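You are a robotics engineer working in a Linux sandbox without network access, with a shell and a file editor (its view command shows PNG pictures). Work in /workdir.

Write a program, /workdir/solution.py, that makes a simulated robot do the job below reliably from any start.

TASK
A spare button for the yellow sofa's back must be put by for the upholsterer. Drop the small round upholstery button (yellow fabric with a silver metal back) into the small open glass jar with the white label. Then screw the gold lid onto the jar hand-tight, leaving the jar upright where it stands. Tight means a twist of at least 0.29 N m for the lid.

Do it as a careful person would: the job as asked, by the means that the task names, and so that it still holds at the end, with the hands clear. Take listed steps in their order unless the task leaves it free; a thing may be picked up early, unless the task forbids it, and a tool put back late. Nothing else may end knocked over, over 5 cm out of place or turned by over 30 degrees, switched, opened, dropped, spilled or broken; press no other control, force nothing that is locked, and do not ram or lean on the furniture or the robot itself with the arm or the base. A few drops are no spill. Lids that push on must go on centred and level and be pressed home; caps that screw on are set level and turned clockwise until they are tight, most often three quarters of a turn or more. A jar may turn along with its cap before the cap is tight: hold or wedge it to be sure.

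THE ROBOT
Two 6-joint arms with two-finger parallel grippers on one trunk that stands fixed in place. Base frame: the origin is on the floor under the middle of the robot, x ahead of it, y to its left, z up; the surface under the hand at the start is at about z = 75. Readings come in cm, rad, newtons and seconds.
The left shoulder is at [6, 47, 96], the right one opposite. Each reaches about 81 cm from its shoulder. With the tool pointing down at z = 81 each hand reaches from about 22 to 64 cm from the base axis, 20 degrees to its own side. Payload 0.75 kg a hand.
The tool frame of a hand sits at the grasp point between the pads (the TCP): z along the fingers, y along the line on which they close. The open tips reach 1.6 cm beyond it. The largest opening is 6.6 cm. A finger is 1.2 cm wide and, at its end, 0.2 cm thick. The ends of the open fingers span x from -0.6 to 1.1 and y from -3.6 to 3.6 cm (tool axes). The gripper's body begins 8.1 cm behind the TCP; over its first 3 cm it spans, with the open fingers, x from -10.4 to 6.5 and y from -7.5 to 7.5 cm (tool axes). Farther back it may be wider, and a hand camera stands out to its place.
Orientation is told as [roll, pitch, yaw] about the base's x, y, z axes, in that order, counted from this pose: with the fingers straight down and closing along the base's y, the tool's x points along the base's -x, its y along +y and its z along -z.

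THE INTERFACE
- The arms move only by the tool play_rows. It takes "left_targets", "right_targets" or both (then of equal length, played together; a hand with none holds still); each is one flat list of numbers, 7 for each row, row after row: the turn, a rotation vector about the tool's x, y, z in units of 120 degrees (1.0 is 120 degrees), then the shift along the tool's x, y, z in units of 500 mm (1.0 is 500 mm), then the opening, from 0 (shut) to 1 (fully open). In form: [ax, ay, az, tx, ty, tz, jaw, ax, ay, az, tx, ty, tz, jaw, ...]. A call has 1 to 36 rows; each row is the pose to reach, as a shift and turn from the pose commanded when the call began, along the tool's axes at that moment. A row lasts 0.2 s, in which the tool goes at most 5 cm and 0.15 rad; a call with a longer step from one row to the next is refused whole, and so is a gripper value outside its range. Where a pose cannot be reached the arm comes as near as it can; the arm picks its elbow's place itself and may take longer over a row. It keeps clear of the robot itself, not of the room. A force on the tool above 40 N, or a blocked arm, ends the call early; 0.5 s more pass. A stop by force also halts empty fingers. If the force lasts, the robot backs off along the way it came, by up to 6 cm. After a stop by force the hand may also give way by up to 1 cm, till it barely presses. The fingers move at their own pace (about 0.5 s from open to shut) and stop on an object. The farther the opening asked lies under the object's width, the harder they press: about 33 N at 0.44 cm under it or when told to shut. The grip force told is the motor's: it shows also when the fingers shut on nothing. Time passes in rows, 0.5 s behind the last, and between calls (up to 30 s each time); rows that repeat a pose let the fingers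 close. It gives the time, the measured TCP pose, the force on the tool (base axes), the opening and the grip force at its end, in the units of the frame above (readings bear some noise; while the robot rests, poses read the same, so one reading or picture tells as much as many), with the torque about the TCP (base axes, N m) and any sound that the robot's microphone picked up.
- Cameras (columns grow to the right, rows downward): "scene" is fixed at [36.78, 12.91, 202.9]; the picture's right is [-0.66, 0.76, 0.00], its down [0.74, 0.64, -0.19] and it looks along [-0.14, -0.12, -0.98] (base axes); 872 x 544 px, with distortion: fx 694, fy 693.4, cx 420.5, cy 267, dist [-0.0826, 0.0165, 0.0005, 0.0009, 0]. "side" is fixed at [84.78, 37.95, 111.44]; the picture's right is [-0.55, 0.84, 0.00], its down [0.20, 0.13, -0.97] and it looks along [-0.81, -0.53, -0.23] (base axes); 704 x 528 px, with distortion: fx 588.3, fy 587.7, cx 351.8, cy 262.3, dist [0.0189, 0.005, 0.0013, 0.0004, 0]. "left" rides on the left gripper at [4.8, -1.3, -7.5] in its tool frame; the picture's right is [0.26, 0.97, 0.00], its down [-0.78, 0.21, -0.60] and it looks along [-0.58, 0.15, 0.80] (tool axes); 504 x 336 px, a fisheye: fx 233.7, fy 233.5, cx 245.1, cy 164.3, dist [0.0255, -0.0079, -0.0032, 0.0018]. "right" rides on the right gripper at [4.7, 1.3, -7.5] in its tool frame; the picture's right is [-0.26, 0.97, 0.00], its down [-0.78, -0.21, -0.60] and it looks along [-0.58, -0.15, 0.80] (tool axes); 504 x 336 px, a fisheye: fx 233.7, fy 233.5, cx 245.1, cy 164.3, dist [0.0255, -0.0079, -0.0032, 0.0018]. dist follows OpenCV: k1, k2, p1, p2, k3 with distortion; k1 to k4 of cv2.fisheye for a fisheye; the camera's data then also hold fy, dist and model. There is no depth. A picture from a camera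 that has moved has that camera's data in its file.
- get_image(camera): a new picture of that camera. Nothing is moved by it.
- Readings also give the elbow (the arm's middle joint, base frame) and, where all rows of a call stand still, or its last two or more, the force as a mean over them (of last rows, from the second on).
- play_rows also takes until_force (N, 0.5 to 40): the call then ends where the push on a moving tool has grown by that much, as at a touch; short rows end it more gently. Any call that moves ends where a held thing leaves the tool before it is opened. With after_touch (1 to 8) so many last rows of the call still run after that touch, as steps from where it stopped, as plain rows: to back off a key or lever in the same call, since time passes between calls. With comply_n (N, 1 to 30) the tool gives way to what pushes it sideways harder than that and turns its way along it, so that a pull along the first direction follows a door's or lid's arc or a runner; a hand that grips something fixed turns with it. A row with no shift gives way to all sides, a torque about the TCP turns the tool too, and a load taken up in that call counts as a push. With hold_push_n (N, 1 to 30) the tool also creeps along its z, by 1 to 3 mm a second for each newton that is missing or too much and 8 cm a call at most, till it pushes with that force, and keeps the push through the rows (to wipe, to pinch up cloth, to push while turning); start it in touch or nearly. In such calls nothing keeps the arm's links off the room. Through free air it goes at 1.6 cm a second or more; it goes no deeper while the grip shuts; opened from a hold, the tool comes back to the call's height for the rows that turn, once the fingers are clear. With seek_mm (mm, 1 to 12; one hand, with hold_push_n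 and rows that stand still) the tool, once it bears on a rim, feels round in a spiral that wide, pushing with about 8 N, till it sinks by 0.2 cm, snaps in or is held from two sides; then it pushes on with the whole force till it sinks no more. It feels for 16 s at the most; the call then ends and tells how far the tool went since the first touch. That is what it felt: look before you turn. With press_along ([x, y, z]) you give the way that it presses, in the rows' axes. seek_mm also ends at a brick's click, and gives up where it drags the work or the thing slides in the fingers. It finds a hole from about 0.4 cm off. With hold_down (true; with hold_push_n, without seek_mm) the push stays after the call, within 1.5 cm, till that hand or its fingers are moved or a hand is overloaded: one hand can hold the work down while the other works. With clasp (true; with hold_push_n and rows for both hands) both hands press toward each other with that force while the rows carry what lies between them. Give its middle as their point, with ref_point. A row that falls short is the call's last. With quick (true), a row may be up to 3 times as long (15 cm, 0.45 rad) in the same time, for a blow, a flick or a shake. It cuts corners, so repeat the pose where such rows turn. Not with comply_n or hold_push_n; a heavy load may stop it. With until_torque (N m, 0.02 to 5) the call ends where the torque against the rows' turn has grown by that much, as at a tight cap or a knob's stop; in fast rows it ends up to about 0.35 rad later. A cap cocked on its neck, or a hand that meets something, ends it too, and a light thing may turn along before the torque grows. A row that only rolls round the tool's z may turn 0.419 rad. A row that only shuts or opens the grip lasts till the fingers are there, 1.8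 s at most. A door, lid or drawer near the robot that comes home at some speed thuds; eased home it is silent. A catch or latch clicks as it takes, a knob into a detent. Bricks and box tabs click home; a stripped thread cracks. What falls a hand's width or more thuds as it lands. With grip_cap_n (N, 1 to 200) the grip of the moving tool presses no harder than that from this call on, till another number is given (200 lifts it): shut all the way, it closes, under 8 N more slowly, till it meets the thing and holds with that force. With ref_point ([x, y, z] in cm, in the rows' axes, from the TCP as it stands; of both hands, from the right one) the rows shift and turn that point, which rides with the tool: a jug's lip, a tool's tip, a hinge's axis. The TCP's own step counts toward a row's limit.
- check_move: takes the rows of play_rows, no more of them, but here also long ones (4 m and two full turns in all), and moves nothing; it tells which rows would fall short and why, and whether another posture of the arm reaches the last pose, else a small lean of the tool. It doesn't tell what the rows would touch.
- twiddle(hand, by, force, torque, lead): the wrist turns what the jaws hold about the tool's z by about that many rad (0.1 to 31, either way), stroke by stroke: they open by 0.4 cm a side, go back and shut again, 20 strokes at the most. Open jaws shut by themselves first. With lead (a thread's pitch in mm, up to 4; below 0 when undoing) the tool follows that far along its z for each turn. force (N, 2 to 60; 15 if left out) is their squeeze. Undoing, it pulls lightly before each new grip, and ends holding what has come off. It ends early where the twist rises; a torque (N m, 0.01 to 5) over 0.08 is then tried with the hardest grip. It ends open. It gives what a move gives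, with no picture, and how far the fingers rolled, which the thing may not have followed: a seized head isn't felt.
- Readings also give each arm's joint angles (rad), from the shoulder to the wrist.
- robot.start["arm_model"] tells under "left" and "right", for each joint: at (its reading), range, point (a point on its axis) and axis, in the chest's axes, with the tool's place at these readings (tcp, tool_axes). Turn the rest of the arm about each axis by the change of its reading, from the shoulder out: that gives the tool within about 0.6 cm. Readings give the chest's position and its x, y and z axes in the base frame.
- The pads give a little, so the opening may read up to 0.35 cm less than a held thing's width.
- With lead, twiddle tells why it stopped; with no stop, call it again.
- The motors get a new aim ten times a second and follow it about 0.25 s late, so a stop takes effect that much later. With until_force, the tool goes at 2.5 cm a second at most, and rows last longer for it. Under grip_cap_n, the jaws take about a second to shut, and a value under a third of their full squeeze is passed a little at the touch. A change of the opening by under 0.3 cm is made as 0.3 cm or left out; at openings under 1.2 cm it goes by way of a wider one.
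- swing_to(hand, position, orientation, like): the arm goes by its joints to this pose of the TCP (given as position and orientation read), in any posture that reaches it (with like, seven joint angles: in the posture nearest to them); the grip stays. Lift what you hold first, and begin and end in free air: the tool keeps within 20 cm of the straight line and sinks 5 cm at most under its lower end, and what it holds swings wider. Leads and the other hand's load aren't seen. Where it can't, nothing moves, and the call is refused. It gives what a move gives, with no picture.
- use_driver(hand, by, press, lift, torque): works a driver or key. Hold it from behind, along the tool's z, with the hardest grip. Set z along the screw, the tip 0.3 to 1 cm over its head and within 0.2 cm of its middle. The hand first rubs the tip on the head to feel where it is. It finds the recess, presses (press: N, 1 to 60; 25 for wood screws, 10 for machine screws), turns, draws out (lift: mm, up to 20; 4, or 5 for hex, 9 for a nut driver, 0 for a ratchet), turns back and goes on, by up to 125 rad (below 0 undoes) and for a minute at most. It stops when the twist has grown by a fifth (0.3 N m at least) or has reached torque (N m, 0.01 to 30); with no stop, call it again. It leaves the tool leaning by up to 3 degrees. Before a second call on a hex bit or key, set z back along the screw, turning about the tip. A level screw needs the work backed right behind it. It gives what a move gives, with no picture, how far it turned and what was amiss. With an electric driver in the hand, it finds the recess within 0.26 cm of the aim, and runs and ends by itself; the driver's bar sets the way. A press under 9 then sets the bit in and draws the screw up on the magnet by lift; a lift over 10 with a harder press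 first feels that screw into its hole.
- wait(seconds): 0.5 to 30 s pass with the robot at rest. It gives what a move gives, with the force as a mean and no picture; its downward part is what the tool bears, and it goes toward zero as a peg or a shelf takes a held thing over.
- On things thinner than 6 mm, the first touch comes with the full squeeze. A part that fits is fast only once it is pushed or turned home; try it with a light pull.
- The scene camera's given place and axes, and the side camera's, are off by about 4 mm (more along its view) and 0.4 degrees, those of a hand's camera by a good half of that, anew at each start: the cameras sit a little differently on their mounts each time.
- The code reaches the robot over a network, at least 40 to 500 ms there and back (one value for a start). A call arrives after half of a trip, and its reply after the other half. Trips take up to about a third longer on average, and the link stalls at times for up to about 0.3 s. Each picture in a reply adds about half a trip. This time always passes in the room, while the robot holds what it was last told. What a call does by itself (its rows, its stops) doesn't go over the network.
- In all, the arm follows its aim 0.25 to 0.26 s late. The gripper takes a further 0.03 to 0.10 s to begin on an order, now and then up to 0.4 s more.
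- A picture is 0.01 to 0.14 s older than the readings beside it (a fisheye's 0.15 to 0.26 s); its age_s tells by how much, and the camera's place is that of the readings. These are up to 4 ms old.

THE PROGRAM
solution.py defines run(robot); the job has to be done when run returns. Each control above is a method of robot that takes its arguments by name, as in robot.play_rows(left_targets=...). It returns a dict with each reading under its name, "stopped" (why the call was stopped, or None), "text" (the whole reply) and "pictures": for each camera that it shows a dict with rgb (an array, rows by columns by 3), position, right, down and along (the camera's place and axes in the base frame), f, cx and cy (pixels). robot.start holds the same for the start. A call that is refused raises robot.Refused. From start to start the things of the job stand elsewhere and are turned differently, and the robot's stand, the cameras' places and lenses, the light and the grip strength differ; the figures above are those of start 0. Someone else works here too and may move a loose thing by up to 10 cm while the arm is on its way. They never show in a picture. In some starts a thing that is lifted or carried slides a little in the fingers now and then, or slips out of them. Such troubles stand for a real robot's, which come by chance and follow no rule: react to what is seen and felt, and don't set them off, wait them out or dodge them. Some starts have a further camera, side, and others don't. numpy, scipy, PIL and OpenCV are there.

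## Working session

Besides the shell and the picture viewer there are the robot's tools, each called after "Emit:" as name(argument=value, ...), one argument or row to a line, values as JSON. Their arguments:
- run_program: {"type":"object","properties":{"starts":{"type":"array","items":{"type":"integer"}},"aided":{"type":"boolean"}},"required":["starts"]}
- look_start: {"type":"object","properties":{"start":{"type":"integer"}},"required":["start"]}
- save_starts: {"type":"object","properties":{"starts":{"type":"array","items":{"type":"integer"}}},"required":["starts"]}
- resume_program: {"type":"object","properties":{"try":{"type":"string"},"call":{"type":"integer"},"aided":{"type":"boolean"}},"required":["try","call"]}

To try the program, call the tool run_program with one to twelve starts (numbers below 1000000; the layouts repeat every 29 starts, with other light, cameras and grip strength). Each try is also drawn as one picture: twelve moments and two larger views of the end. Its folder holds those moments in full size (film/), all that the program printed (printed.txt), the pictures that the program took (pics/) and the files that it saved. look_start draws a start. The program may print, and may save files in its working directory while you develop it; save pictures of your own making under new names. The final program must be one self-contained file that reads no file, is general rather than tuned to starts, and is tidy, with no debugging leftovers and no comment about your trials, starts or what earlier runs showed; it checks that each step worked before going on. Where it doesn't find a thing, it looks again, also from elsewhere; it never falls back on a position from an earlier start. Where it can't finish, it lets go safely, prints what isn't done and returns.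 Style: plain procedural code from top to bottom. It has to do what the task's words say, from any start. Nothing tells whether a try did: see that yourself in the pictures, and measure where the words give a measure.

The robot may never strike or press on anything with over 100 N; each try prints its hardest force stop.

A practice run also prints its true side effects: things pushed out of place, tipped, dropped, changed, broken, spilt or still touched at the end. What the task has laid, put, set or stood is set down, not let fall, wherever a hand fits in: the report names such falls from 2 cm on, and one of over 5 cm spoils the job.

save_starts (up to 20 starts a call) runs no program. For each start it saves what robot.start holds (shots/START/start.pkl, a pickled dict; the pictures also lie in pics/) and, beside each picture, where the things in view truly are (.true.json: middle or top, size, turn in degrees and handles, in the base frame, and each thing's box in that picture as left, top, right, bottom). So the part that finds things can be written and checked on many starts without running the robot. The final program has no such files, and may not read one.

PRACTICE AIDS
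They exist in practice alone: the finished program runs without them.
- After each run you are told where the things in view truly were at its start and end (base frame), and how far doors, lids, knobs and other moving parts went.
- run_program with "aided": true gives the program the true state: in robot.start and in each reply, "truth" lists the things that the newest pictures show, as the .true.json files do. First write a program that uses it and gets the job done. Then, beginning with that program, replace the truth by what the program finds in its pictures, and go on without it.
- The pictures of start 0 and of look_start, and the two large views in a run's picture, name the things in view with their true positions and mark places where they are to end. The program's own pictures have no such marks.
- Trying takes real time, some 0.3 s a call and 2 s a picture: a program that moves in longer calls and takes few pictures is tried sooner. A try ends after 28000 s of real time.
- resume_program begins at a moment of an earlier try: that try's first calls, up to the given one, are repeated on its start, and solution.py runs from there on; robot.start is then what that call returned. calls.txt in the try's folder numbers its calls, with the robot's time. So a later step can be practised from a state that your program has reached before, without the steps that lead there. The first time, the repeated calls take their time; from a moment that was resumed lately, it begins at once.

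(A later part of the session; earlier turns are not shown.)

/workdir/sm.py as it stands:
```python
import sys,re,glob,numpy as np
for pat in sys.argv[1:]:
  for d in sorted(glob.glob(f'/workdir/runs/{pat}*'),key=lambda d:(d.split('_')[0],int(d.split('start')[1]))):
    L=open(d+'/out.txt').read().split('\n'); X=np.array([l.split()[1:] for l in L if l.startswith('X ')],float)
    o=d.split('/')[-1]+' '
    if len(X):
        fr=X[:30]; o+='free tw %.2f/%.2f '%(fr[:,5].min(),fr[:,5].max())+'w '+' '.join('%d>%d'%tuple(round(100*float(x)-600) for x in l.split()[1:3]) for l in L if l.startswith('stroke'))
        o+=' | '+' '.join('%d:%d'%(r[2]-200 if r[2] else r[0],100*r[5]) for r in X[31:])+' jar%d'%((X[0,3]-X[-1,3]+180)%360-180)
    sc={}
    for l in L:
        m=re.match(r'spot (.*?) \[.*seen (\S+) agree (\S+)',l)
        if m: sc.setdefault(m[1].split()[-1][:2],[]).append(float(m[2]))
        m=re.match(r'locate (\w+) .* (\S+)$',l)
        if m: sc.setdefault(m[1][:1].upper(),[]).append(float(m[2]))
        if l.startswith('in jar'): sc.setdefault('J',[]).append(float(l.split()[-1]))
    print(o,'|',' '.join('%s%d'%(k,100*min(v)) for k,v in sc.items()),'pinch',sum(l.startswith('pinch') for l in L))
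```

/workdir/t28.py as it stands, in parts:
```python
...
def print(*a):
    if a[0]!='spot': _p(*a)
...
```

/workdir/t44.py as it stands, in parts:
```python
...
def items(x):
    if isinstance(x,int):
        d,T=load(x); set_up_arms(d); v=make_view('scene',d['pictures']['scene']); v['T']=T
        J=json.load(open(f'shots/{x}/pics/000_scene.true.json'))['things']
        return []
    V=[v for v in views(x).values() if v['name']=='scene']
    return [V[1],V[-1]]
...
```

View /workdir/runs/028_start47/film.png

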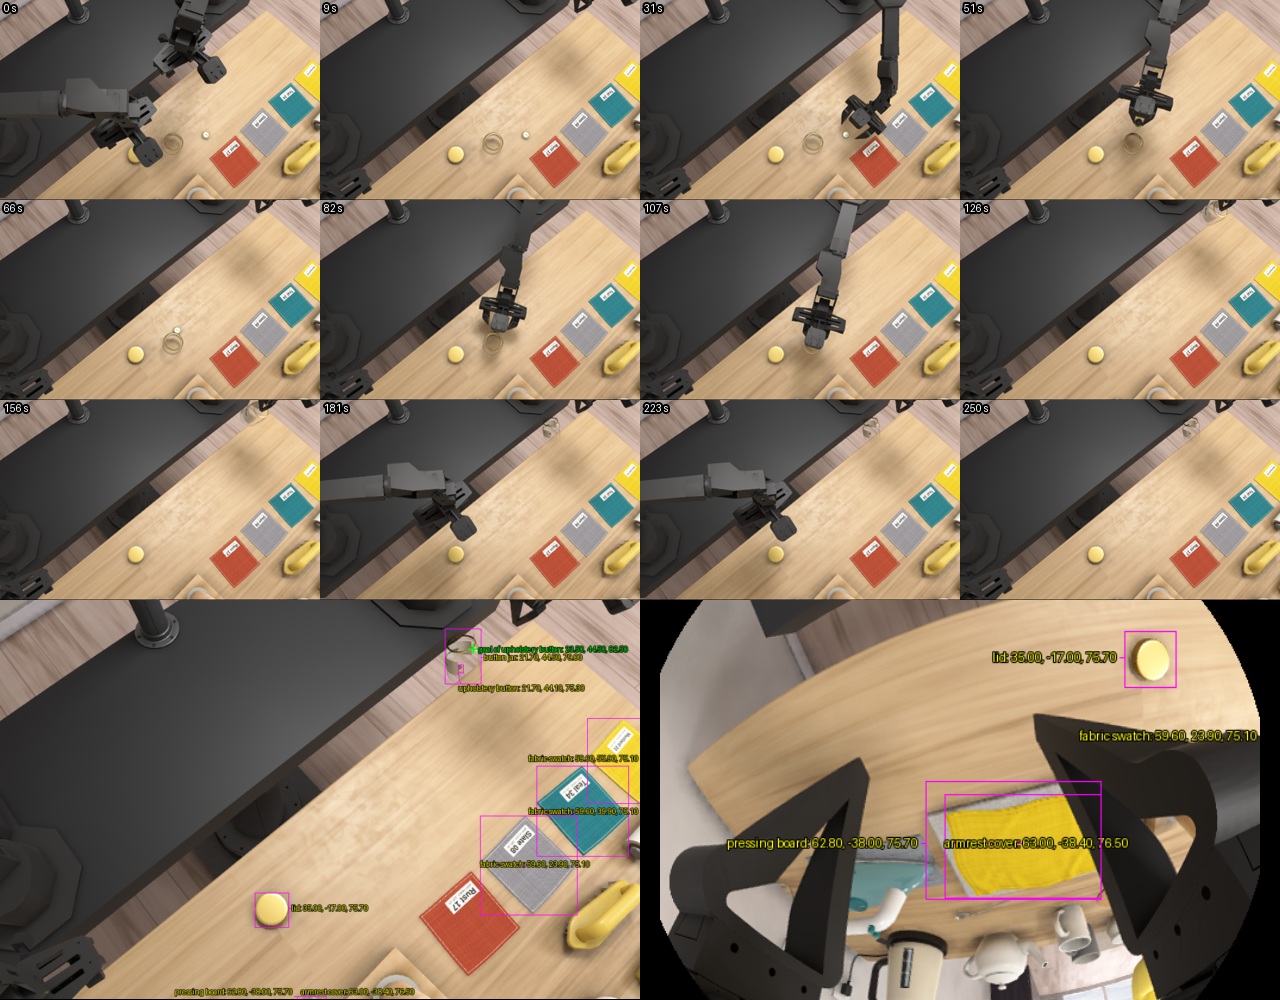

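```bash
cd /workdir && grep -v '^     lag' runs/028_start47/out.txt | cut -c1-230 | head -130
```

```text
mount left [-0.36 -0.42  0.23] 0.74592584
mount right [ 0.06 -0.03  0.05] 0.64294785
  #1 t1 l1 p[28.57 5.26 106.2] F[5.9 -11.4 7.8] T[0.31 0.29 0.0] w6.6 g0 
  #2 t5 l15 p[29.82 41.98 103.27] F[9.9 -3.3 4.5] T[0.16 0.33 -0.01] w6.6 g0 
  #3 t6 r1 p[31.99 -15.07 102.98] F[-1.8 -2.2 -1.8] T[0.22 -0.13 0.01] w6.6 g0 
  #4 t8 r11 p[30.01 -42.08 103.17] F[11.3 3.9 5.8] T[-0.13 0.25 0.03] w6.6 g0 
  #5 pic scene
locate ring scene [41.25 -5.5  82.8 ] 0.9893553
  #6 pic scene
locate button scene [46.75  6.25 75.5 ] 0.99472564
  #7 t15 l19 p[38.01 -2.09 92.48] F[-9.0 13.0 1.6] T[0.26 0.31 0.06] w6.6 g0 
  #8 t16 l4 p[38.41 -1.87 89.43] F[-0.3 -2.9 5.3] T[0.39 0.19 -0.01] w6.6 g0 
  #9 pic left
spot ring [40.33 -5.4  82.71] d [ 0.08 -0.15 -0.09] tilt [-1.65 -0.53] seen 1.00 agree 0.56
offset left [-0.   -0.13 -0.04  0.93  0.4   1.15] res [-0.01 -0.27  0.07]
  #10 t18 l3 p[37.59 -1.64 88.65] F[11.2 -15.4 -3.7] T[0.33 0.27 0.02] w6.6 g0 
  #11 t20 l3 p[37.56 -1.63 89.07] F[5.4 -10.3 -6.4] T[-0.31 -0.27 -0.05] w6.6 g0 
  #12 pic left
spot ring [40.07 -5.47 82.82] d [ 0.25 -0.27 -0.22] tilt [-0.4   0.11] seen 1.00 agree 0.55
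offset left [-0.   -0.16 -0.03  1.05  0.55  1.21] res [ 0.   -0.22  0.08]
  #13 t22 l4 p[36.75 -0.46 92.22] F[10.5 -14.8 -3.7] T[0.13 -0.03 -0.06] w6.6 g0 
  #14 t25 l11 p[47.0 9.26 91.95] F[-15.3 9.7 0.6] T[-0.04 -0.31 0.17] w6.6 g0 
  #15 t27 l6 p[46.85 9.18 82.71] F[3.6 -1.2 5.2] T[0.12 0.26 -0.29] w6.6 g0 
  #16 pic left
spot button [45.15  6.17 75.47] d [-0.1   0.42  0.22] tilt [1.33 3.19] seen 1.00 agree 0.00
  #17 t29 l3 p[45.25 9.05 82.58] F[16.1 -10.1 -6.0] T[0.11 0.29 -0.3] w6.6 g0 
  #18 pic left
spot button [45.14  6.23 75.56] d [ 0.24 -1.44 -1.41] tilt [0.91 2.56] seen 1.00 agree 0.00
  #19 t31 l4 p[45.34 7.76 79.79] F[-11.9 10.1 4.6] T[-0.03 0.09 -0.04] w6.6 g0 
  #20 pic left
spot button [45.19  6.29 75.62] d [ 0.05 -0.44 -0.44] tilt [1.02 1.79] seen 0.91 agree 0.00
  #21 t33 l1 p[45.37 7.72 79.79] F[-8.9 7.0 4.7] T[0.0 0.09 -0.07] w4.39 g0 
  #22 t34 l5 p[45.49 6.64 79.03] F[-12.1 10.2 3.8] T[-0.15 -0.14 0.14] w4.39 g0 
  #23 t36 l3 p[45.37 6.56 78.68] F[2.2 -1.1 3.6] T[0.07 -0.17 0.01] w4.39 g0 
  #24 t37 l4 p[45.17 6.69 77.61] F[0.7 -0.7 4.6] T[0.09 0.29 -0.32] w4.39 g0 
  #25 t38 l3 p[45.23 6.58 77.09] F[-11.6 9.6 5.8] T[0.07 0.3 -0.27] w4.39 g0 
  #26 t40 l3 p[45.35 6.61 76.98] F[-8.6 6.6 5.2] T[0.02 0.32 -0.24] w4.39 g0 
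  #27 pic left
spot button [45.2   6.19 75.61] d [ 0.01 -0.1  -0.01] tilt [0.46 3.46] seen 0.86 agree 0.00
  #28 t42 l3 p[45.35 6.75 76.55] F[-8.9 7.7 6.3] T[-0.06 0.04 0.11] w4.42 g0 
touch 0.11384262295703707 [ 0.02  0.11 -0.32]
  #29 t44 l1 p[45.14 6.66 76.5] F[-8.2 7.7 8.1] T[-0.06 0.24 -0.02] w2.51 g9 
  #30 t46 l5 p[44.98 6.76 78.19] F[7.8 -6.1 -9.1] T[-0.11 -0.27 0.28] w2.34 g10 
  #31 t48 l9 p[45.27 9.43 92.12] F[4.7 -3.8 -6.3] T[-0.05 0.11 -0.02] w2.31 g11 
  #32 t51 l10 p[37.73 -1.52 92.33] F[2.3 -2.0 4.3] T[0.28 0.26 0.02] w2.31 g11 
  #33 t52 l4 p[37.67 -1.78 89.61] F[3.0 -1.0 5.7] T[0.35 0.29 0.06] w2.24 g12 
  #34 pic left
spot ring [40.01 -5.41 82.79] d [ 0.24 -0.23 -0.27] tilt [-0.09 -0.1 ] seen 0.66 agree 0.35
  #35 t55 l4 p[39.78 -4.94 87.66] F[-2.1 1.3 -0.4] T[-0.07 -0.18 0.0] w0.0 g0  heard: thud stopped in row 3 (left hand): the held thing left the tool; the commanded pose is now the measured one
!Trouble: the button is not in the fingers
  #36 t57 l1 p[39.78 -4.95 87.67] F[-3.1 3.8 -1.7] T[-0.22 -0.22 -0.04] w6.6 g0 
  #37 t58 l5 p[38.66 -3.35 92.67] F[11.4 -16.7 -3.2] T[-0.32 -0.21 -0.03] w6.6 g0 
  #38 t63 l19 p[30.33 42.31 103.17] F[10.7 -3.9 3.1] T[-0.04 -0.4 -0.05] w6.6 g0 
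  #39 t64 r1 p[29.81 -42.26 103.19] F[-1.1 -0.4 -0.2] T[0.06 0.05 0.01] w6.6 g0 
  #40 t65 r1 p[29.93 -42.08 102.77] F[-10.1 -2.8 -6.9] T[0.2 -0.31 0.01] w6.6 g0 
  #41 pic scene
locate ring scene [41.25 -5.5  82.8 ] 0.96756715
  #42 pic scene
locate button scene [38.5  -0.75 75.5 ] 0.97170913
  #43 t72 l19 p[39.37 -2.82 92.53] F[-10.2 15.4 -0.7] T[0.26 0.29 0.07] w6.6 g0 
  #44 t73 l4 p[39.37 -2.92 89.91] F[-0.3 -2.4 6.1] T[0.39 0.13 0.0] w6.6 g0 
  #45 pic left
spot ring [40.13 -5.4  82.67] d [ 0.13 -0.15 -0.13] tilt [-0.58 -0.51] seen 1.00 agree 0.47
offset left [-0.   -0.18 -0.1   1.78  0.68  0.42] res [-0.08 -0.25 -0.34]
  #46 t75 l3 p[38.35 -2.57 89.27] F[12.1 -18.3 -2.7] T[0.32 0.28 0.02] w6.6 g0 
  #47 pic left
spot ring [39.94 -5.51 82.83] d [ 0.03  0.02 -0.14] tilt [-0.57 -0.11] seen 1.00 agree 0.49
offset left [ 0.   -0.17 -0.1   1.91  0.7   0.35] res [ 0.02 -0.48 -0.08]
  #48 t77 l4 p[37.81 -1.81 91.88] F[8.4 -12.2 -4.5] T[-0.33 -0.22 -0.03] w6.6 g0 
  #49 t78 l2 p[38.0 0.64 92.39] F[11.8 -17.0 -0.5] T[0.39 0.16 0.02] w6.6 g0 
  #50 t80 l6 p[37.8 0.94 82.67] F[3.2 -3.0 5.4] T[0.27 0.29 0.1] w6.6 g0 
  #51 pic left
spot button [37.16 -0.51 75.74] d [-0.09 -0.01 -0.01] tilt [-1.02  3.78] seen 1.00 agree 0.00
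  #52 t82 l4 p[37.01 0.3 80.09] F[0.7 0.4 5.5] T[0.33 0.27 0.08] w6.6 g0 
  #53 pic left
spot button [37.15 -0.51 75.73] d [-0.27  0.25  0.24] tilt [-1.9   3.39] seen 1.00 agree 0.00
  #54 t85 l1 p[36.89 0.34 79.86] F[1.6 -0.6 3.3] T[0.11 0.17 0.02] w4.39 g0 
  #55 t86 l4 p[37.61 -0.8 79.6] F[-9.6 13.0 2.3] T[-0.02 -0.11 -0.04] w4.39 g0 
  #56 t88 l4 p[37.35 -0.46 79.02] F[-3.1 4.3 4.9] T[-0.22 -0.04 0.03] w4.39 g0 
  #57 t89 l3 p[37.57 -0.44 78.83] F[-10.3 13.9 2.5] T[-0.28 -0.25 -0.08] w4.39 g0 
  #58 t91 l4 p[37.49 -0.27 77.71] F[-2.5 6.6 4.9] T[0.29 0.27 0.07] w4.39 g0 
  #59 t92 l3 p[37.57 -0.54 77.47] F[1.7 -1.3 5.6] T[0.28 0.25 0.02] w4.39 g0 
  #60 t94 l3 p[37.5 -0.47 77.03] F[-1.6 1.4 4.2] T[0.08 -0.04 0.01] w4.39 g0 
  #61 pic left
spot button [37.19 -0.56 75.66] d [ 0.05 -0.05 -0.07] tilt [-2.26  3.78] seen 0.92 agree 0.00
  #62 t95 l3 p[37.29 -0.36 76.75] F[-1.4 3.5 4.2] T[-0.38 -0.23 0.0] w4.39 g0 
touch -0.09696561867794173 [-0.17  0.09 -0.37]
  #63 t98 l1 p[37.25 -0.25 76.75] F[1.9 -1.0 11.2] T[0.25 0.23 -0.05] w2.44 g9 
  #64 t100 l5 p[37.01 -0.37 78.75] F[-1.0 0.1 -9.4] T[-0.3 -0.2 -0.03] w2.34 g10 
  #65 t102 l8 p[36.42 1.22 92.34] F[0.4 -0.9 -7.4] T[-0.2 -0.25 -0.05] w2.34 g10 
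  #66 t103 l2 p[38.51 -2.47 92.38] F[-8.8 15.5 -2.8] T[-0.32 -0.09 -0.01] w2.34 g11 
  #67 t104 l3 p[38.49 -2.61 89.87] F[1.3 -2.6 6.2] T[0.4 0.1 -0.06] w2.34 g10 
  #68 pic left
spot ring [39.85 -5.54 82.82] d [ 0.21 -0.26 -0.25] tilt [-1.33 -0.46] seen 0.61 agree 0.28
  #69 t107 l4 p[40.1 -5.25 87.65] F[-12.6 17.5 -0.6] T[-0.29 -0.29 -0.03] w2.34 g10 
  #70 pic left
spot ring [39.84 -5.56 82.82] d [-0.02 -0.02 -0.26] tilt [-0.48 -0.79] seen 0.73 agree 0.38
  #71 t109 l4 p[40.23 -5.15 86.63] F[-0.9 1.9 4.0] T[-0.03 0.07 -0.01] w2.34 g10 
  #72 t111 l3 p[40.07 -5.17 85.92] F[-4.8 7.6 -2.0] T[-0.31 -0.22 -0.04] w0.0 g2  stopped in row 3 (left hand): the held thing left the tool; the commanded pose is now the measured one
!Trouble: the button is not in the fingers
  #73 t117 l1 p[40.07 -5.16 85.93] F[-1.9 3.0 -1.3] T[-0.23 -0.21 -0.04] w3.99 g0 
  #74 t119 l6 p[39.03 -3.68 91.63] F[0.5 -0.7 -10.7] T[-0.24 -0.34 -0.03] w3.99 g0 
  #75 t124 l20 p[30.28 42.67 103.0] F[12.4 -2.9 1.7] T[0.05 -0.49 -0.06] w3.99 g0 
  #76 t125 r1 p[30.16 -42.03 102.86] F[-0.9 0.5 0.5] T[0.02 0.07 0.0] w6.6 g0 
  #77 t126 r1 p[29.74 -42.05 102.89] F[12.0 0.9 3.8] T[0.08 0.01 0.01] w6.6 g0 
  #78 pic scene
locate ring scene [56.5 36.5 82.8] 0.3055699
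  #79 t130 l13 p[27.51 12.05 98.16] F[-6.5 11.8 -4.3] T[0.29 0.24 0.05] w3.99 g0 
  #80 t131 l3 p[27.42 12.05 97.92] F[-6.3 10.2 -4.6] T[-0.32 -0.35 -0.03] w3.99 g0 
  #81 pic left
  #82 t134 l13 p[30.24 42.49 102.94] F[12.0 -2.8 0.8] T[-0.02 -0.44 0.03] w3.99 g0 
locate ring left [29.5  17.25 82.8 ] 0.27808678
  #83 t138 r13 p[26.96 -11.88 98.35] F[-6.1 -11.4 -1.4] T[-0.24 0.28 0.01] w6.6 g0 
  #84 t139 r3 p[26.97 -11.83 98.06] F[-0.5 -1.6 4.6] T[-0.21 0.02 -0.05] w6.6 g0 
  #85 pic right
  #86 t143 r13 p[30.03 -41.92 103.03] F[12.4 3.2 2.4] T[-0.04 -0.34 -0.06] w6.6 g0 
locate ring right [ 46.25 -34.75  82.8 ] 0.10221988
!Trouble: the ring is nowhere to be seen
  #87 t144 l1 p[30.05 42.64 102.89] F[6.9 -2.1 -0.1] T[0.05 -0.26 -0.01] w3.99 g0 
  #88 t145 l1 p[30.29 42.65 102.67] F[-8.4 3.1 -7.8] T[-0.19 -0.41 -0.03] w3.99 g0 
  #89 t146 r1 p[29.93 -42.03 102.99] F[10.5 2.5 1.9] T[-0.07 -0.31 -0.02] w6.6 g0 
  #90 t147 r1 p[29.88 -42.13 102.84] F[-10.4 -2.3 -7.5] T[0.2 -0.27 0.0] w6.6 g0 
  #91 pic scene
locate ring scene [56.5 36.5 82.8] 0.30521616
  #92 t151 l13 p[27.57 11.99 98.04] F[-6.7 12.5 -4.2] T[0.3 0.24 0.02] w3.99 g0 
  #93 t152 l3 p[27.49 12.03 97.86] F[-5.8 8.1 -3.1] T[-0.15 -0.27 0.0] w4.03 g0 
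  #94 pic left
  #95 t156 l13 p[30.37 42.63 102.95] F[11.8 -3.2 0.9] T[0.02 -0.39 -0.01] w4.03 g0 
locate ring left [29.25 17.25 82.8 ] 0.27081272
  #96 t160 r13 p[27.07 -12.01 98.05] F[-7.4 -13.0 -2.4] T[-0.25 0.27 -0.02] w6.6 g0 
```

```bash
cd /workdir && cat > t50.py <<'E'
import sys,re,glob,pickle,numpy as np
for pat in sys.argv[1:]:
  for d in sorted(glob.glob(f'/workdir/runs/{pat}*'),key=lambda d:(d.split('_')[0],int(d.split('start')[1]))):
    try: L=open(d+'/out.txt').read().split('\n')
    except: continue
    o=d.split('/')[-1]+' '; on=False
    for l in L:
        m=re.match(r'  #(\d+) t(\d+) (\w)\d+ p\[(\S+) (\S+) (\S+)\].* w(\S+) g(\S+)',l)
        if m:
            w,g=float(m[7]),float(m[8])
            if w<3.0 and g>4 and w>0.3: o+=(' [' if not on else ' ')+'%d'%(100*w-200); on=True; gg=g
            elif on: o+=' g%d %s]'%(gg,'LOST' if w<0.5 else 'ok'); on=False
            elif w<0.3: o+=' [miss]'
    print(o)
E
python3 t50.py 02
```

```text
020_start1  [52 g5 ok] [50 50 g5 ok] [50 g5 ok]
020_start6  [49 49 49 49 g5 ok] [49 49 49 g5 ok]
021_start0  [43 43 43 42 42 42 42 42 g6 ok]
021_start2  [50 g5 ok]
021_start3  [50 g7 ok] [miss] [48 48 48 48 48 48 48 48 g5 ok] [miss] [miss]
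021_start4  [41 41 41 41 41 41 41 41 g7 ok]
021_start5  [52 44 44 44 44 g6 ok] [44 44 44 44 44 44 44 44 44 g6 ok] [56 46 46 46 46 46 46 46 46 g5 ok]
021_start7  [47 45 45 45 45 45 45 45 45 g6 ok] [miss] [miss]
021_start8  [52 46 46 46 46 46 46 46 g5 ok] [miss] [miss] [miss] [miss] [miss]
021_start9  [37 g6 LOST] [44 43 g6 LOST] [47 47 47 47 47 g5 ok] [47 g6 LOST]
022_start3  [50 46 46 46 46 46 46 46 46 g6 ok]
022_start5  [44 42 42 43 43 43 43 43 43 g7 ok]
022_start7  [65 47 47 47 47 43 43 43 43 g6 ok]
022_start8  [46 46 46 46 46 46 46 46 g5 ok]
022_start9  [50 41 g7 ok] [56 47 47 37 37 37 37 37 37 g7 ok]
022_start27  [58 44 44 44 44 44 44 44 g6 ok]
023_start3 
024_start3  [48 44 44 44 44 44 44 44 44 g6 ok]
024_start10  [48 44 40 40 40 40 40 40 40 g8 ok]
024_start11  [54 44 44 44 44 44 44 44 44 44 g6 ok]
024_start12  [59 44 44 44 44 44 44 44 g6 ok]
024_start13  [miss] [77 45 39 g7 LOST] [miss] [miss] [miss] [miss] [miss]
024_start14  [miss] [miss] [74 45 45 45 45 45 45 45 g6 ok]
024_start15  [62 45 45 45 45 45 45 45 45 g6 ok]
024_start16  [50 47 47 37 37 37 37 37 37 37 g7 ok]
025_start9  [24 18 18 18 18 18 18 18 18 g14 ok]
025_start13  [48 20 20 20 20 20 20 20 20 g14 ok]
025_start14  [27 20 20 20 20 20 20 20 g14 ok]
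026_start13  [-69 -69 -69 g14 ok] [-69 -69 -69 -70 -70 -72 -72 -72 g16 ok] [29 20 20 g14 ok] [20 g14 LOST] [-33 -34 -34 g14 ok] [-34 -34 -36 -36 -36 -51 -51 -51 -51 -51 g15 ok] [-9 -15 -15
027_start17  [46 31 31 31 31 31 31 31 31 g10 ok]
027_start18  [34 31 31 31 31 31 31 31 g10 ok]
027_start19  [36 33 33 33 33 33 33 33 33 g10 ok]
027_start20  [42 33 33 23 23 23 23 23 g9 ok]
027_start21  [47 31 31 31 31 31 31 31 31 g9 ok]
027_start22  [37 31 31 31 31 31 31 31 g10 ok]
027_start23  [38 25 25 25 25 25 25 25 25 g11 ok]
027_start24  [54 34 24 24 g10 LOST] [15 4 4 4 4 4 4 4 4 g10 ok]
027_start25  [46 31 31 31 31 31 31 31 31 g11 ok]
027_start26  [46 25 25 25 25 25 25 25 25 g10 ok]
027_start28  [68 34 33 33 33 33 33 33 33 g10 ok]
028_start40  [46 34 34 34 34 34 34 34 34 g10 ok]
028_start41  [38 33 25 25 25 25 25 25 25 g11 ok]
028_start42  [38 31 31 g9 LOST] [41 31 31 29 29 29 29 29 g10 ok]
028_start43  [29 25 25 g10 LOST] [40 29 29 29 29 29 29 29 g11 ok]
028_start44  [41 35 24 24 24 24 24 24 g10 ok]
028_start45  [42 33 33 g10 LOST] [36 33 33 33 33 33 33 33 33 33 g10 ok]
028_start46  [41 33 33 33 33 33 33 33 g10 ok]
028_start47  [50 34 31 31 24 g12 LOST] [44 34 34 34 34 34 34 g10 LOST]
028_start48  [36 33 33 33 33 33 33 33 33 g10 ok]
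028_start49  [46 27 27 27 27 27 27 27 g10 ok]
```

```bash
cd /workdir && for r in 027_start24 028_start42 028_start43 028_start45; do echo == $r; grep -v '^     lag' runs/$r/out.txt | grep -B7 -A1 'held thing left' | cut -c1-260; grep 'locate [bd]' runs/$r/out.txt; done; cat runs/028_start45/printed.txt | head; ls runs/028_start45
```

```text
== 027_start24
spot button [35.41  1.49 75.53] d [-0.    0.06  0.1 ] tilt [1.65 2.26] seen 1.00 agree 0.00
  #36 t57 l3 p[35.29 1.94 76.66] F[0.1 -0.9 4.7] T[-0.12 -0.33 0.16] w4.36 g0 
touch 0.0316403724653469 [-0.03  0.06 -0.14]
  #37 t60 l1 p[35.19 2.05 76.63] F[4.2 -3.9 7.9] T[0.06 -0.09 -0.02] w2.54 g9 u[35.5 2.0 75.9]y35.0t1 j[28.8 -3.3 79.6]y-125.0t0 l[35.0 -17.0 75.7]y-90.0t0
  #38 t62 l5 p[35.0 2.31 78.36] F[10.0 -11.2 -7.5] T[0.28 0.25 -0.18] w2.34 g10 u[35.3 2.3 77.6]y35.0t0 j[28.8 -3.3 79.6]y-125.0t0 l[35.0 -17.0 75.7]y-90.0t0
  #39 t64 l9 p[35.65 4.1 91.89] F[-2.6 1.4 -9.0] T[-0.31 -0.26 0.14] w2.24 g10 u[35.6 3.9 91.1]y35.0t11 j[28.8 -3.3 79.6]y-125.0t0 l[35.0 -17.0 75.7]y-90.0t0
  #40 t67 l9 p[27.83 -0.02 92.2] F[9.2 -17.4 -0.6] T[0.4 0.26 0.01] w2.24 g10 u[27.7 -0.2 91.3]y71.0t12 j[28.8 -3.3 79.6]y-125.0t0 l[35.0 -17.0 75.7]y-90.0t0
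  #41 t68 l3 p[27.63 0.08 89.8] F[-0.3 1.7 -0.2] T[0.04 -0.07 0.0] w0.0 g13 u[29.4 2.4 75.6]y-161.0t145 j[28.8 -3.3 79.6]y-125.0t0 l[35.0 -17.0 75.7]y-90.0t0 heard: thud stopped in row 3 (left hand): the held thing left the tool; the commanded pose is now the 
!Trouble: the button is not in the fingers
locate button scene [30.25  8.5  75.5 ] 0.9978868
locate button scene [36.    1.25 75.5 ] 1.0
locate button scene [56.   23.25 75.5 ] 0.41280836
locate dome scene [30.    1.75 75.9 ] 0.93627113
locate button scene [56.   23.25 75.5 ] 0.4079374
locate dome scene [29.25 -3.75 75.9 ] 0.7264082
locate button left [31.   -3.25 75.5 ] 0.535716
locate dome left [28.75 -3.5  75.9 ] 0.88688505
locate button right [28.25 -2.5  75.5 ] 0.61373377
locate dome right [27.25 -2.5  75.9 ] 0.75863796
locate button scene [56.   23.25 75.5 ] 0.4044503
locate dome scene [ 52.75 -24.75  75.9 ] 0.71604615
locate button left [31.   -3.25 75.5 ] 0.5513369
locate dome left [28.75 -3.5  75.9 ] 0.90986496
== 028_start42
  #23 pic left
spot button [47.31 18.63 76.13] d [ 0.15 -0.06  0.02] tilt [-2.57  4.9 ] seen 0.84 agree 0.00
  #24 t39 l3 p[46.37 19.05 77.02] F[-2.5 -0.1 4.0] T[-0.28 0.06 -0.12] w4.4 g0 
touch 0.011494179496338575 [-0.14  0.13 -0.35]
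  #25 t42 l1 p[46.27 19.04 76.97] F[-3.2 0.1 5.4] T[-0.24 0.06 -0.02] w2.38 g9 
  #26 t44 l5 p[46.32 19.26 78.66] F[8.2 -3.3 -8.9] T[-0.16 0.03 -0.16] w2.32 g9 
  #27 t46 l8 p[45.13 22.46 92.11] F[1.9 -0.5 -8.5] T[-0.14 0.1 -0.04] w2.32 g9 
  #28 t49 l11 p[45.6 10.55 91.73] F[-1.9 1.5 -1.4] T[-0.09 -0.22 0.2] w0.0 g3  heard: thud stopped in row 6 (left hand): the held thing left the tool; the commanded pose is now the measured one
!Trouble: the button is not in the fingers
locate button scene [47.25 19.25 75.5 ] 1.0
locate button scene [46.  16.  75.5] 1.0
== 028_start43
  #36 pic left
spot button [30.23 11.38 75.53] d [ 0.1   0.02 -0.05] tilt [-4.19  0.44] seen 1.00 agree 0.00
  #37 t56 l3 p[30.29 11.86 77.09] F[-1.4 4.3 5.0] T[0.22 0.01 -0.03] w4.4 g0 
touch 0.07103379260897213 [-0.   -0.02 -0.01]
  #38 t58 l1 p[30.24 11.81 77.0] F[-0.2 0.2 5.2] T[0.31 0.14 0.12] w2.3 g11 
  #39 t60 l5 p[30.17 11.88 79.02] F[0.6 0.0 -10.2] T[-0.32 -0.14 -0.12] w2.26 g11 
  #40 t62 l8 p[29.03 12.14 92.24] F[1.7 -1.0 -8.9] T[-0.26 -0.14 -0.1] w2.26 g10 
  #41 t65 l8 p[36.23 7.6 92.4] F[-2.8 5.5 -2.9] T[-0.27 -0.21 -0.04] w0.0 g16  heard: thud stopped in row 7 (left hand): the held thing left the tool; the commanded pose is now the measured one
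!Trouble: the button is not in the fingers
locate button scene [34.75 17.5  75.5 ] 1.0
locate button scene [29.75 11.25 75.5 ] 1.0
locate button scene [31.75  4.75 75.5 ] 1.0
== 028_start45
  #23 pic left
spot button [38.54 25.63 75.46] d [-0.06  0.11 -0.09] tilt [-6.08  2.47] seen 1.00 agree 0.00
  #24 t43 l3 p[37.86 25.8 76.69] F[-11.6 7.0 3.4] T[-0.14 -0.31 -0.02] w4.4 g0 
touch -0.0858359315474928 [-0.25  0.09 -0.22]
  #25 t46 l1 p[37.93 25.72 76.72] F[-8.0 6.1 2.9] T[-0.15 -0.14 0.06] w2.42 g8 
  #26 t48 l5 p[37.86 25.68 78.77] F[-3.6 2.3 -10.0] T[-0.13 -0.15 0.01] w2.33 g10 
  #27 t50 l9 p[37.56 26.0 92.41] F[-2.4 2.2 -8.5] T[-0.21 -0.2 0.01] w2.33 g10 
  #28 t53 l7 p[41.07 10.26 92.54] F[4.6 -5.6 1.6] T[0.28 0.1 0.01] w0.0 g1  heard: thud stopped in row 7 (left hand): the held thing left the tool; the commanded pose is now the measured one
!Trouble: the button is not in the fingers
locate button scene [38.  26.  75.5] 0.994251
locate button scene [41.   15.75 75.5 ] 1.0
!Trouble: the button is not in the fingers
!seat [-0.06  0.    1.49] 
!tight 0 [0.   0.04 0.2  0.38 0.46 1.1 ]
calls.txt
film
film.png
log.pkl
out.txt
pics
printed.txt
solution.py
```

```bash
cd /workdir && grep -l 'held thing left' runs/*/out.txt | while read f; do echo $f $(grep -B1 'held thing left' $f | grep -c 'held thing'); done; python3 t50.py 00 01 | cut -c1-200
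```

```text
runs/009_start4/out.txt 1
runs/011_start4/out.txt 2
runs/013_start15/out.txt 2
runs/015_start11/out.txt 2
runs/015_start15/out.txt 1
runs/015_start3/out.txt 1
runs/017_start1/out.txt 1
runs/021_start3/out.txt 1
runs/021_start9/out.txt 3
runs/022_start9/out.txt 1
runs/024_start13/out.txt 1
runs/026_start13/out.txt 1
runs/027_start24/out.txt 1
runs/028_start42/out.txt 1
runs/028_start43/out.txt 1
runs/028_start45/out.txt 1
runs/028_start47/out.txt 2
runs/028_start49/out.txt 1
006_start2 
006_start3 
006_start7 
007_start0  [miss] [miss] [miss] [miss] [miss] [miss] [miss] [miss] [miss] [miss] [miss] [miss] [miss]
008_start0  [2 -1 -1 -15 g33 ok] [-90 -90 -92 -92 g33 ok] [-92 -92
008_start4  [-13 -14 -14 -14 g33 ok] [-15 -15 -15 -15 g33 ok] [-15 -15 -15 -17 g33 ok] [-17 -17 -17 -17
009_start4  [41 41 41 41 41 41 41 41 41 41 41 g7 ok] [miss] [miss] [miss] [miss] [miss] [miss] [miss] [miss] [miss] [miss] [miss] [miss] [miss] [miss] [miss] [miss]
010_start4 
011_start4 
012_start4 
013_start0  [43 43 50 50 50 50 50 50 50 g5 ok]
013_start3  [52 46 46 46 46 46 46 46 46 g5 ok]
013_start6  [48 46 46 46 46 46 46 46 46 g6 ok]
013_start8  [50 46 46 46 46 46 46 46 g6 ok] [miss]
013_start11  [44 42 42 42 42 42 42 42 42 g8 ok]
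013_start15  [46 46 46 46 46 46 46 g5 ok] [miss] [miss] [miss] [miss] [miss] [-40 g33 ok] [-59 g33 ok] [-150 g33 ok] [-110 g33 LOST] [miss] [-150 g33 ok] [miss] [miss] [miss] [miss] [miss] [miss] [mis
014_start0 
014_start1 
014_start2 
014_start3 
014_start6 
014_start15 
015_start3  [48 44 44 44 44 44 44 44 g6 ok]
015_start11  [44 44 44 44 44 44 44 44 g6 ok]
015_start15  [43 40 40 40 40 40 40 40 40 40 g7 ok]
016_start11 
017_start1  [52 g5 ok] [42 42 42 42 42 g6 ok]
017_start6  [42 42 42 42 42 42 42 42 g7 ok]
017_start8  [50 46 46 46 46 46 46 46 g5 ok]
017_start16  [42 42 42 42 42 42 42 42 42 g7 ok]
017_start20  [47 42 50 50 50 50 g5 ok] [50 50 50 g5 ok]
018_start1 
019_start1 
```

```bash
cd /workdir && for r in 028_start49 022_start9 017_start1 015_start3 015_start11 015_start15 021_start3 011_start4; do echo == $r; grep -v '^     lag' runs/$r/out.txt | grep -B1 -A1 'held thing left' | cut -c1-200;  done; python3 sm.py 028
```

```text
== 028_start49
X 0 1 0 0 0.7 0.49 6.36
  #237 t336 r3 p[48.99 -3.89 85.19] F[-1.4 -0.9 -0.4] T[0.06 -0.38 -0.17] w5.61 g30  stopped in row 3 (left hand): the held thing left the tool; the commanded pose is now the measured one
!slid 2 0 [ 0.34 -0.46 -0.22]
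== 022_start9
  #25 t36 r9 p[29.74 -3.08 92.71] F[-0.5 -1.5 -10.0] T[0.34 -0.17 -0.01] w2.5 g1 u[29.9 -3.4 91.3]y73.0t12 j[45.7 -8.4 79.6]y-80.0t0 l[35.0 -17.0 75.7]y-90.0t0
  #26 t38 r7 p[30.4 -3.19 93.05] F[4.5 7.4 2.9] T[-0.35 0.28 0.0] w0.36 g0 u[26.5 -3.2 75.8]y123.0t0 j[45.7 -8.4 79.6]y-80.0t0 l[35.0 -17.0 75.7]y-90.0t0 heard: thud stopped in row 1 (right hand): the
!Trouble: the button is not in the fingers
== 017_start1
  #272 t361 r1 p[27.05 1.94 84.68] F[-3.3 -8.7 3.6] T[-0.2 0.03 -0.1] w5.58 g22 u[26.4 3.1 76.3]y160.0t0 j[26.4 2.9 79.7]y22.0t0 l[26.5 2.9 83.9]y39.0t0
  #273 t362 r1 p[27.17 2.09 84.74] F[-0.5 1.2 1.5] T[-0.35 0.12 -0.1] w6.58 g0 u[25.1 2.1 76.3]y158.0t3 j[24.9 1.8 79.7]y19.0t3 l[24.7 1.8 83.9]y37.0t3 stopped in row 1 (left hand): the held thing lef
  #274 t364 r5 p[26.94 2.22 86.86] F[-0.8 -2.0 -9.0] T[0.39 -0.15 0.06] w6.58 g0 
== 015_start3
  #184 t256 r1 p[35.41 8.82 84.24] F[-3.4 -5.9 5.8] T[-0.35 0.17 0.13] w5.64 g33 u[35.6 9.4 76.3]y-90.0t0 j[35.9 9.0 79.7]y13.0t0 l[35.9 9.0 83.9]y122.0t0
  #185 t265 r35 p[33.92 9.45 84.52] F[1.8 4.4 1.4] T[-0.06 0.14 -0.09] w5.54 g30 u[35.0 9.0 76.3]y-121.0t0 j[34.9 8.5 79.7]y-18.0t0 l[35.0 8.6 83.9]y60.0t0 stopped in row 33 (left hand): the held thin
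  #186 pic left
== 015_start11
  #158 t223 r1 p[46.03 -13.8 85.22] F[-6.1 -2.9 4.6] T[0.14 -0.22 -0.11] w5.62 g32 
  #159 t231 r35 p[47.47 -15.65 85.16] F[0.8 0.2 1.1] T[-0.15 0.3 0.0] w5.59 g32 u[47.0 -15.9 76.2]y121.0t0 j[47.5 -15.9 79.7]y132.0t0 l[47.5 -15.9 83.9]y97.0t0 stopped in row 35 (left hand): the held 
  #160 pic left
!t 60 270.0 132.0 0.0 eld thi
  #161 t232 r1 p[47.48 -15.65 85.17] F[1.1 0.7 2.1] T[-0.04 0.25 -0.01] w5.59 g32 u[47.0 -15.9 76.3]y121.0t0 j[47.5 -15.9 79.7]y132.0t0 l[47.5 -15.9 83.9]y97.0t0 stopped in row 1 (left hand): the held
  #162 t233 r1 p[47.51 -15.63 85.18] F[2.6 1.3 1.7] T[-0.13 0.33 -0.04] w6.58 g0 u[47.0 -15.9 76.2]y121.0t0 j[47.5 -15.9 79.6]y132.0t0 l[47.5 -15.9 83.9]y97.0t0
== 015_start15
  #162 t298 r1 p[46.46 1.9 85.98] F[-3.9 -3.8 5.2] T[-0.44 0.29 0.15] w5.57 g33 u[45.9 2.1 76.3]y54.0t0 j[46.1 1.8 79.7]y75.0t0 l[46.1 1.8 83.9]y108.0t0
  #163 t308 r35 p[46.58 0.54 85.32] F[-4.0 -4.4 0.9] T[0.29 -0.05 0.1] w5.57 g33 u[46.8 0.6 76.3]y33.0t1 j[46.7 0.3 79.7]y54.0t1 l[46.7 0.3 83.9]y59.0t0 stopped in row 29 (left hand): the held thing l
  #164 pic left
== 021_start3
  #37 t56 l1 p[52.29 15.65 77.4] F[-10.3 7.2 4.7] T[0.14 0.1 -0.05] w2.5 g7 u[52.1 15.9 75.9]y-64.0t2 j[36.6 9.8 79.6]y1.0t0 l[40.0 -12.0 75.7]y-90.0t0
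  #38 t58 l5 p[51.97 15.75 78.4] F[6.8 -3.9 0.6] T[0.14 0.34 0.02] w0.62 g0 u[51.8 16.0 75.8]y-56.0t0 j[36.6 9.8 79.6]y1.0t0 l[40.0 -12.0 75.7]y-90.0t0 stopped in row 5 (left hand): the held thing lef
  #39 t60 l9 p[50.82 16.3 91.8] F[-1.3 0.9 -9.3] T[-0.23 -0.27 -0.05] w0.0 g5 
== 011_start4
Q rel 241.0 jar 84.0 Tr 0.04 Tl 0.16 lag -0.5 lyaw 0.0 slip 50 5.55 5.51 None
  #22 t202 r2 p[40.51 -6.56 85.96] F[0.5 0.0 2.1] T[-0.03 0.19 -0.05] w5.46 g28 u[39.4 -7.8 76.3]y19.0t2 j[39.4 -7.5 79.7]y73.0t2 l[39.4 -7.3 84.0]y-45.0t2 stopped in row 2 (left hand): the held thing
Q rel 242.0 jar 73.0 Tr -0.05 Tl 0.25 lag 0.0 lyaw 0.6 slip 47 0.0 5.46 stopped in row 2 (left hand): the held thing left the tool; the commanded pose is now the measured one
  #23 pic left
028_start40 free tw -0.22/0.08 w 54>54 51>51 51>51 48>48 48>48 | 0:2 0:15 0:41 0:45 0:54 jar0 | R85 B99 ri65 bu98 J100 L100 ab87 be99 to93 pinch 1
028_start41 free tw -0.18/0.05 w 51>51 51>51 51>51 51>50 51>50 | 0:3 0:20 0:39 0:53 0:71 jar0 | R86 B100 ri60 bu100 J99 L100 ab82 be96 to80 pinch 1
028_start42 free tw -0.22/0.13 w 55>52 52>52 52>50 50>50 50>50 | 0:0 0:9 0:41 0:46 0:51 jar0 | R91 B100 ri57 bu83 J100 L100 ab78 be100 to96 pinch 1
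028_start43 free tw -0.25/0.08 w 55>54 52>52 51>51 50>50 49>29 54>43 | 0:1 0:15 0:30 0:28 0:23 0:41 0:31 0:39 0:43 jar0 | R91 B100 ri56 bu24 J99 L100 ab87 be99 to93 pinch 1
028_start44 free tw -0.14/0.07 w 43>39 49>49 49>49 49>49 49>32 | 0:3 0:17 0:18 0:37 0:33 0:35 jar0 | R84 B100 ri62 bu98 J98 L100 ab87 be99 to93 pinch 1
028_start45 free tw -0.18/0.08 w 51>51 51>51 51>51 51>51 51>51 | 0:0 0:4 0:20 0:38 0:46 0:110 jar0 | R82 B99 ri60 bu100 J97 L100 ab94 be100 to92 pinch 1
028_start46 free tw -0.27/0.07 w 50>50 50>50 50>50 50>50 50>50 | 0:3 0:8 0:22 0:33 0:54 0:75 jar0 | R63 B93 ri64 bu95 J63 L99 ab75 be100 to96 pinch 1
028_start47  | R6 B97 ri61 bu86 pinch 0
028_start48 free tw -0.11/0.14 w 43>43 43>42 51>51 50>50 49>45 | 0:0 0:10 0:18 0:36 0:54 0:56 jar0 | R95 B100 ri63 bu100 J100 L100 ab82 be98 to92 pinch 1
028_start49 free tw -0.20/0.06 w 51>51 51>51 51>51 51>51 51>21 51>6 51>51 | 0:0 0:12 0:27 0:42 0:53 0:-5 0:8 0:28 0:49 0:82 jar0 | R89 B99 ri59 bu85 J97 L100 ab85 be99 to92 pinch 1
```

```bash
cd /workdir && for s in 43 44; do grep -B3 '!seat' runs/028_start$s/out.txt | grep '#' | cut -c1-100; grep -B3 '!tight' runs/028_start$s/out.txt | grep '#' | cut -c1-100; done; grep -v lag runs/028_start44/out.txt | tail -42 | head -32| cut -c1-150; cat > dev/truth.py <<'E'
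def run(robot):
    seen={}
    for c in ('scene','left','right'):
        for t in robot.get_image(camera=c).get('truth',[]): seen[t['name']]=t
    for k in('lid','button jar'): print(k, {a:b for a,b in seen.get(k,{}).items() if a not in('box',)})
E
cp dev/truth.py solution.py
```

```text
  #138 t208 r3 p[40.14 4.11 84.43] F[5.9 5.7 8.5] T[-0.2 0.22 0.03] w5.61 g20 
  #260 t368 r2 p[40.19 3.67 84.3] F[-7.3 -9.0 13.7] T[0.49 -0.11 -0.14] w5.6 g20 
  #109 t150 r3 p[46.43 1.36 86.29] F[0.4 1.4 8.7] T[0.04 0.13 0.15] w5.64 g32 
  #209 t272 r2 p[45.59 1.12 85.97] F[9.9 12.3 14.9] T[-0.37 0.07 0.02] w5.58 g33 
  #192 t250 r1 p[44.96 1.47 85.32] F[-5.5 -7.8 -0.9] T[0.03 -0.08 0.05] w6.6 g0 
  #193 t251 r5 p[45.02 1.61 87.88] F[-0.7 -0.4 -8.5] T[0.36 -0.27 0.18] w6.6 g0 
  #194 t254 r13 p[45.96 -0.08 88.88] F[-14.4 -11.6 0.8] T[0.14 -0.38 -0.22] w6.6 g0 
  #195 pic right
spot lid's top [45.7   0.34 84.06] d [ 0.1   0.12 -0.05] tilt [-0.59 -0.2 ] seen 0.93 agree 0.58
votes [-0.06 -0.14]
  #196 t256 r5 p[46.3 1.01 88.24] F[-14.3 -13.6 -0.1] T[0.25 -0.28 -0.26] w6.6 g0 
  #197 t258 r3 p[46.42 1.01 87.83] F[3.7 3.7 5.2] T[-0.26 0.31 0.29] w6.6 g0 
  #198 t259 r4 p[46.37 1.06 86.99] F[3.4 1.7 5.4] T[-0.25 0.3 0.24] w6.6 g0 
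  #199 t260 r3 p[46.3 1.04 86.46] F[3.4 1.8 6.3] T[-0.26 0.26 0.29] w6.6 g0 
  #200 t262 r3 p[46.37 1.04 86.39] F[-12.1 -9.9 2.2] T[0.18 -0.11 -0.11] w6.6 g0 
  #201 t263 r1 p[46.36 1.04 86.37] F[-14.7 -13.0 2.3] T[0.3 -0.3 -0.35] w5.61 g33 
  #202 t264 r2 p[46.34 1.11 86.3] F[-7.1 -6.0 13.6] T[0.28 0.31 -0.14] w5.61 g34 
  #203 t265 r3 p[46.26 1.09 86.3] F[10.3 7.9 17.8] T[-0.13 0.6 0.4] w5.61 g32 
X 0 0 0 0 0.4 0.17 6.49
  #204 t266 r3 p[46.14 1.06 86.22] F[11.3 9.6 16.3] T[-0.11 0.67 0.41] w5.61 g33 
X 0 1 0 0 0.41 0.18 6.46
  #205 t268 r3 p[46.01 1.09 86.18] F[8.9 7.1 17.3] T[-0.31 0.48 0.56] w5.58 g32 
X 0 2 0 0 0.56 0.37 6.46
  #206 t269 r3 p[45.82 1.15 86.09] F[6.1 5.0 16.4] T[-0.39 0.35 0.44] w5.58 g32 
X 0 3 0 0 0.44 0.33 6.43
  #207 t270 r3 p[45.57 1.15 85.97] F[-6.7 -9.1 11.6] T[0.43 -0.43 0.46] w5.58 g32 
X 0 4 0 0 0.46 0.35 6.32
stroke 6.49 6.32 0
  #208 t271 r1 p[45.59 1.13 86.01] F[5.5 6.5 1.0] T[0.01 0.2 0.05] w5.58 g33 
  #209 t272 r2 p[45.59 1.12 85.97] F[9.9 12.3 14.9] T[-0.37 0.07 0.02] w5.58 g33 
!tight 0 [0.03 0.17 0.18 0.37 0.33 0.35]
  #210 t274 l1 p[46.12 3.44 80.3] F[-7.5 3.6 0.4] T[0.1 -0.18 0.31] w6.6 g0 
  #211 t277 l12 p[46.88 7.3 79.57] F[16.6 -10.6 -11.1] T[0.09 -0.18 0.41] w6.6 g0 
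  #212 t278 r1 p[45.52 1.07 86.06] F[-11.1 -15.1 -0.4] T[0.4 -0.19 0.0] w5.58 g33 
  #213 t279 r1 p[45.49 1.13 86.11] F[-7.5 -7.7 -1.1] T[0.14 -0.21 0.03] w6.6 g0 
  #214 t280 r5 p[45.5 1.13 88.35] F[3.4 5.7 -8.0] T[0.25 -0.27 0.04] w6.6 g0 
```

Emit:
resume_program(
  try="028_start44",
  call=109,
  aided=true,
)

```text
start 44: the program ran to its end; ended at 150 s after 3 calls; force stops 0; side effects: button jar is still touched; button jar/cap is still touched; picture: runs/029_start44/film.png
truly, at the start (base frame, cm): upholstery button middle [37.4, 5.6, 75.8], turned 82.0 degrees; button jar middle [46.0, 1.9, 79.6], turned 76.0 degrees; lid middle [40.0, -12.0, 75.7], turned -90.0 degrees; spare sofa leg middle [65.0, -6.0, 87.9], turned -86.0 degrees
truly, at the end (base frame, cm): upholstery button middle [45.3, 1.6, 76.2], turned 43.0 degrees; button jar middle [45.9, 1.6, 79.7], turned 73.0 degrees; lid middle [45.9, 1.6, 84.2], turned -14.0 degrees; spare sofa leg middle [65.0, -6.0, 87.9], turned -86.0 degrees; fabric swatch middle [64.6, 12.9, 75.1], its own corners [[58.4, 19.8, 75.2], [57.8, 6.8, 75.1], [70.7, 6.1, 75.1], [71.3, 19.1, 75.1]], 100% lying open; spare corner block middle [65.0, -6.0, 76.9], turned -86.0 degrees; fabric swatch middle [64.6, 28.9, 75.1], its own corners [[57.9, 35.3, 75.1], [58.3, 22.4, 75.1], [71.2, 22.6, 75.1], [70.8, 35.5, 75.1]], 100% lying open; pressing board middle [67.8, -33.0, 75.7], turned -90.0 degrees; armrest cover middle [68.0, -33.4, 76.5], its own corners [[55.6, -17.7, 76.5], [55.7, -47.1, 76.5], [78.4, -48.1, 76.9], [78.4, -18.9, 76.6]], 100% lying open; scrubbing brush middle [79.0, 30.3, 79.2], turned -94.0 degrees
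truly, parts that move: sewing drawer slides from 0 (shut) to 320 (open) mm: 0 at the start, 0 to 0 on the way, 0 at the end; dial turns from 0 (shut) to 355 (open) degrees: 0 at the start, 0 to 0 on the way, 0 at the end; linen drawer slides from 0 (shut) to 320 (open) mm: 0 at the start, 0 to 0 on the way, 0 at the end
lid {'name': 'lid', 'centre': [45.9, 1.6, 84.2], 'size': [5.8, 5.7, 1.5], 'yaw': -14.0, 'tilt': 0, 'foot_top_z': [83.4, 85.0]}
button jar {'name': 'button jar', 'centre': [45.9, 1.6, 79.7], 'size': [6.8, 6.8, 9.3], 'yaw': 73.0, 'tilt': 0, 'foot_top_z': [75.0, 84.3]}
```

Emit:
resume_program(
  try="028_start44",
  call=222,
  aided=true,
)

```text
start 44: the program ran to its end; ended at 298 s after 3 calls; force stops 0; side effects: none; picture: runs/030_start44/film.png
truly, at the start (base frame, cm): upholstery button middle [37.4, 5.6, 75.8], turned 82.0 degrees; button jar middle [46.0, 1.9, 79.6], turned 76.0 degrees; lid middle [40.0, -12.0, 75.7], turned -90.0 degrees; spare sofa leg middle [65.0, -6.0, 87.9], turned -86.0 degrees
truly, at the end (base frame, cm): upholstery button middle [45.2, 1.4, 76.2], turned 35.0 degrees; button jar middle [45.8, 1.3, 79.6], turned 65.0 degrees; fabric swatch middle [64.6, 44.9, 75.1], its own corners [[58.6, 52.0, 75.1], [57.6, 39.1, 75.1], [70.5, 37.9, 75.1], [71.5, 50.8, 75.2]], 100% lying open
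truly, parts that move: dial turns from 0 (shut) to 355 (open) degrees: 0 at the start, 0 to 0 on the way, 0 at the end
lid {}
button jar {'name': 'button jar', 'centre': [45.8, 1.3, 79.6], 'size': [6.8, 6.8, 9.3], 'yaw': 65.0, 'tilt': 0, 'foot_top_z': [75.0, 84.3]}
```

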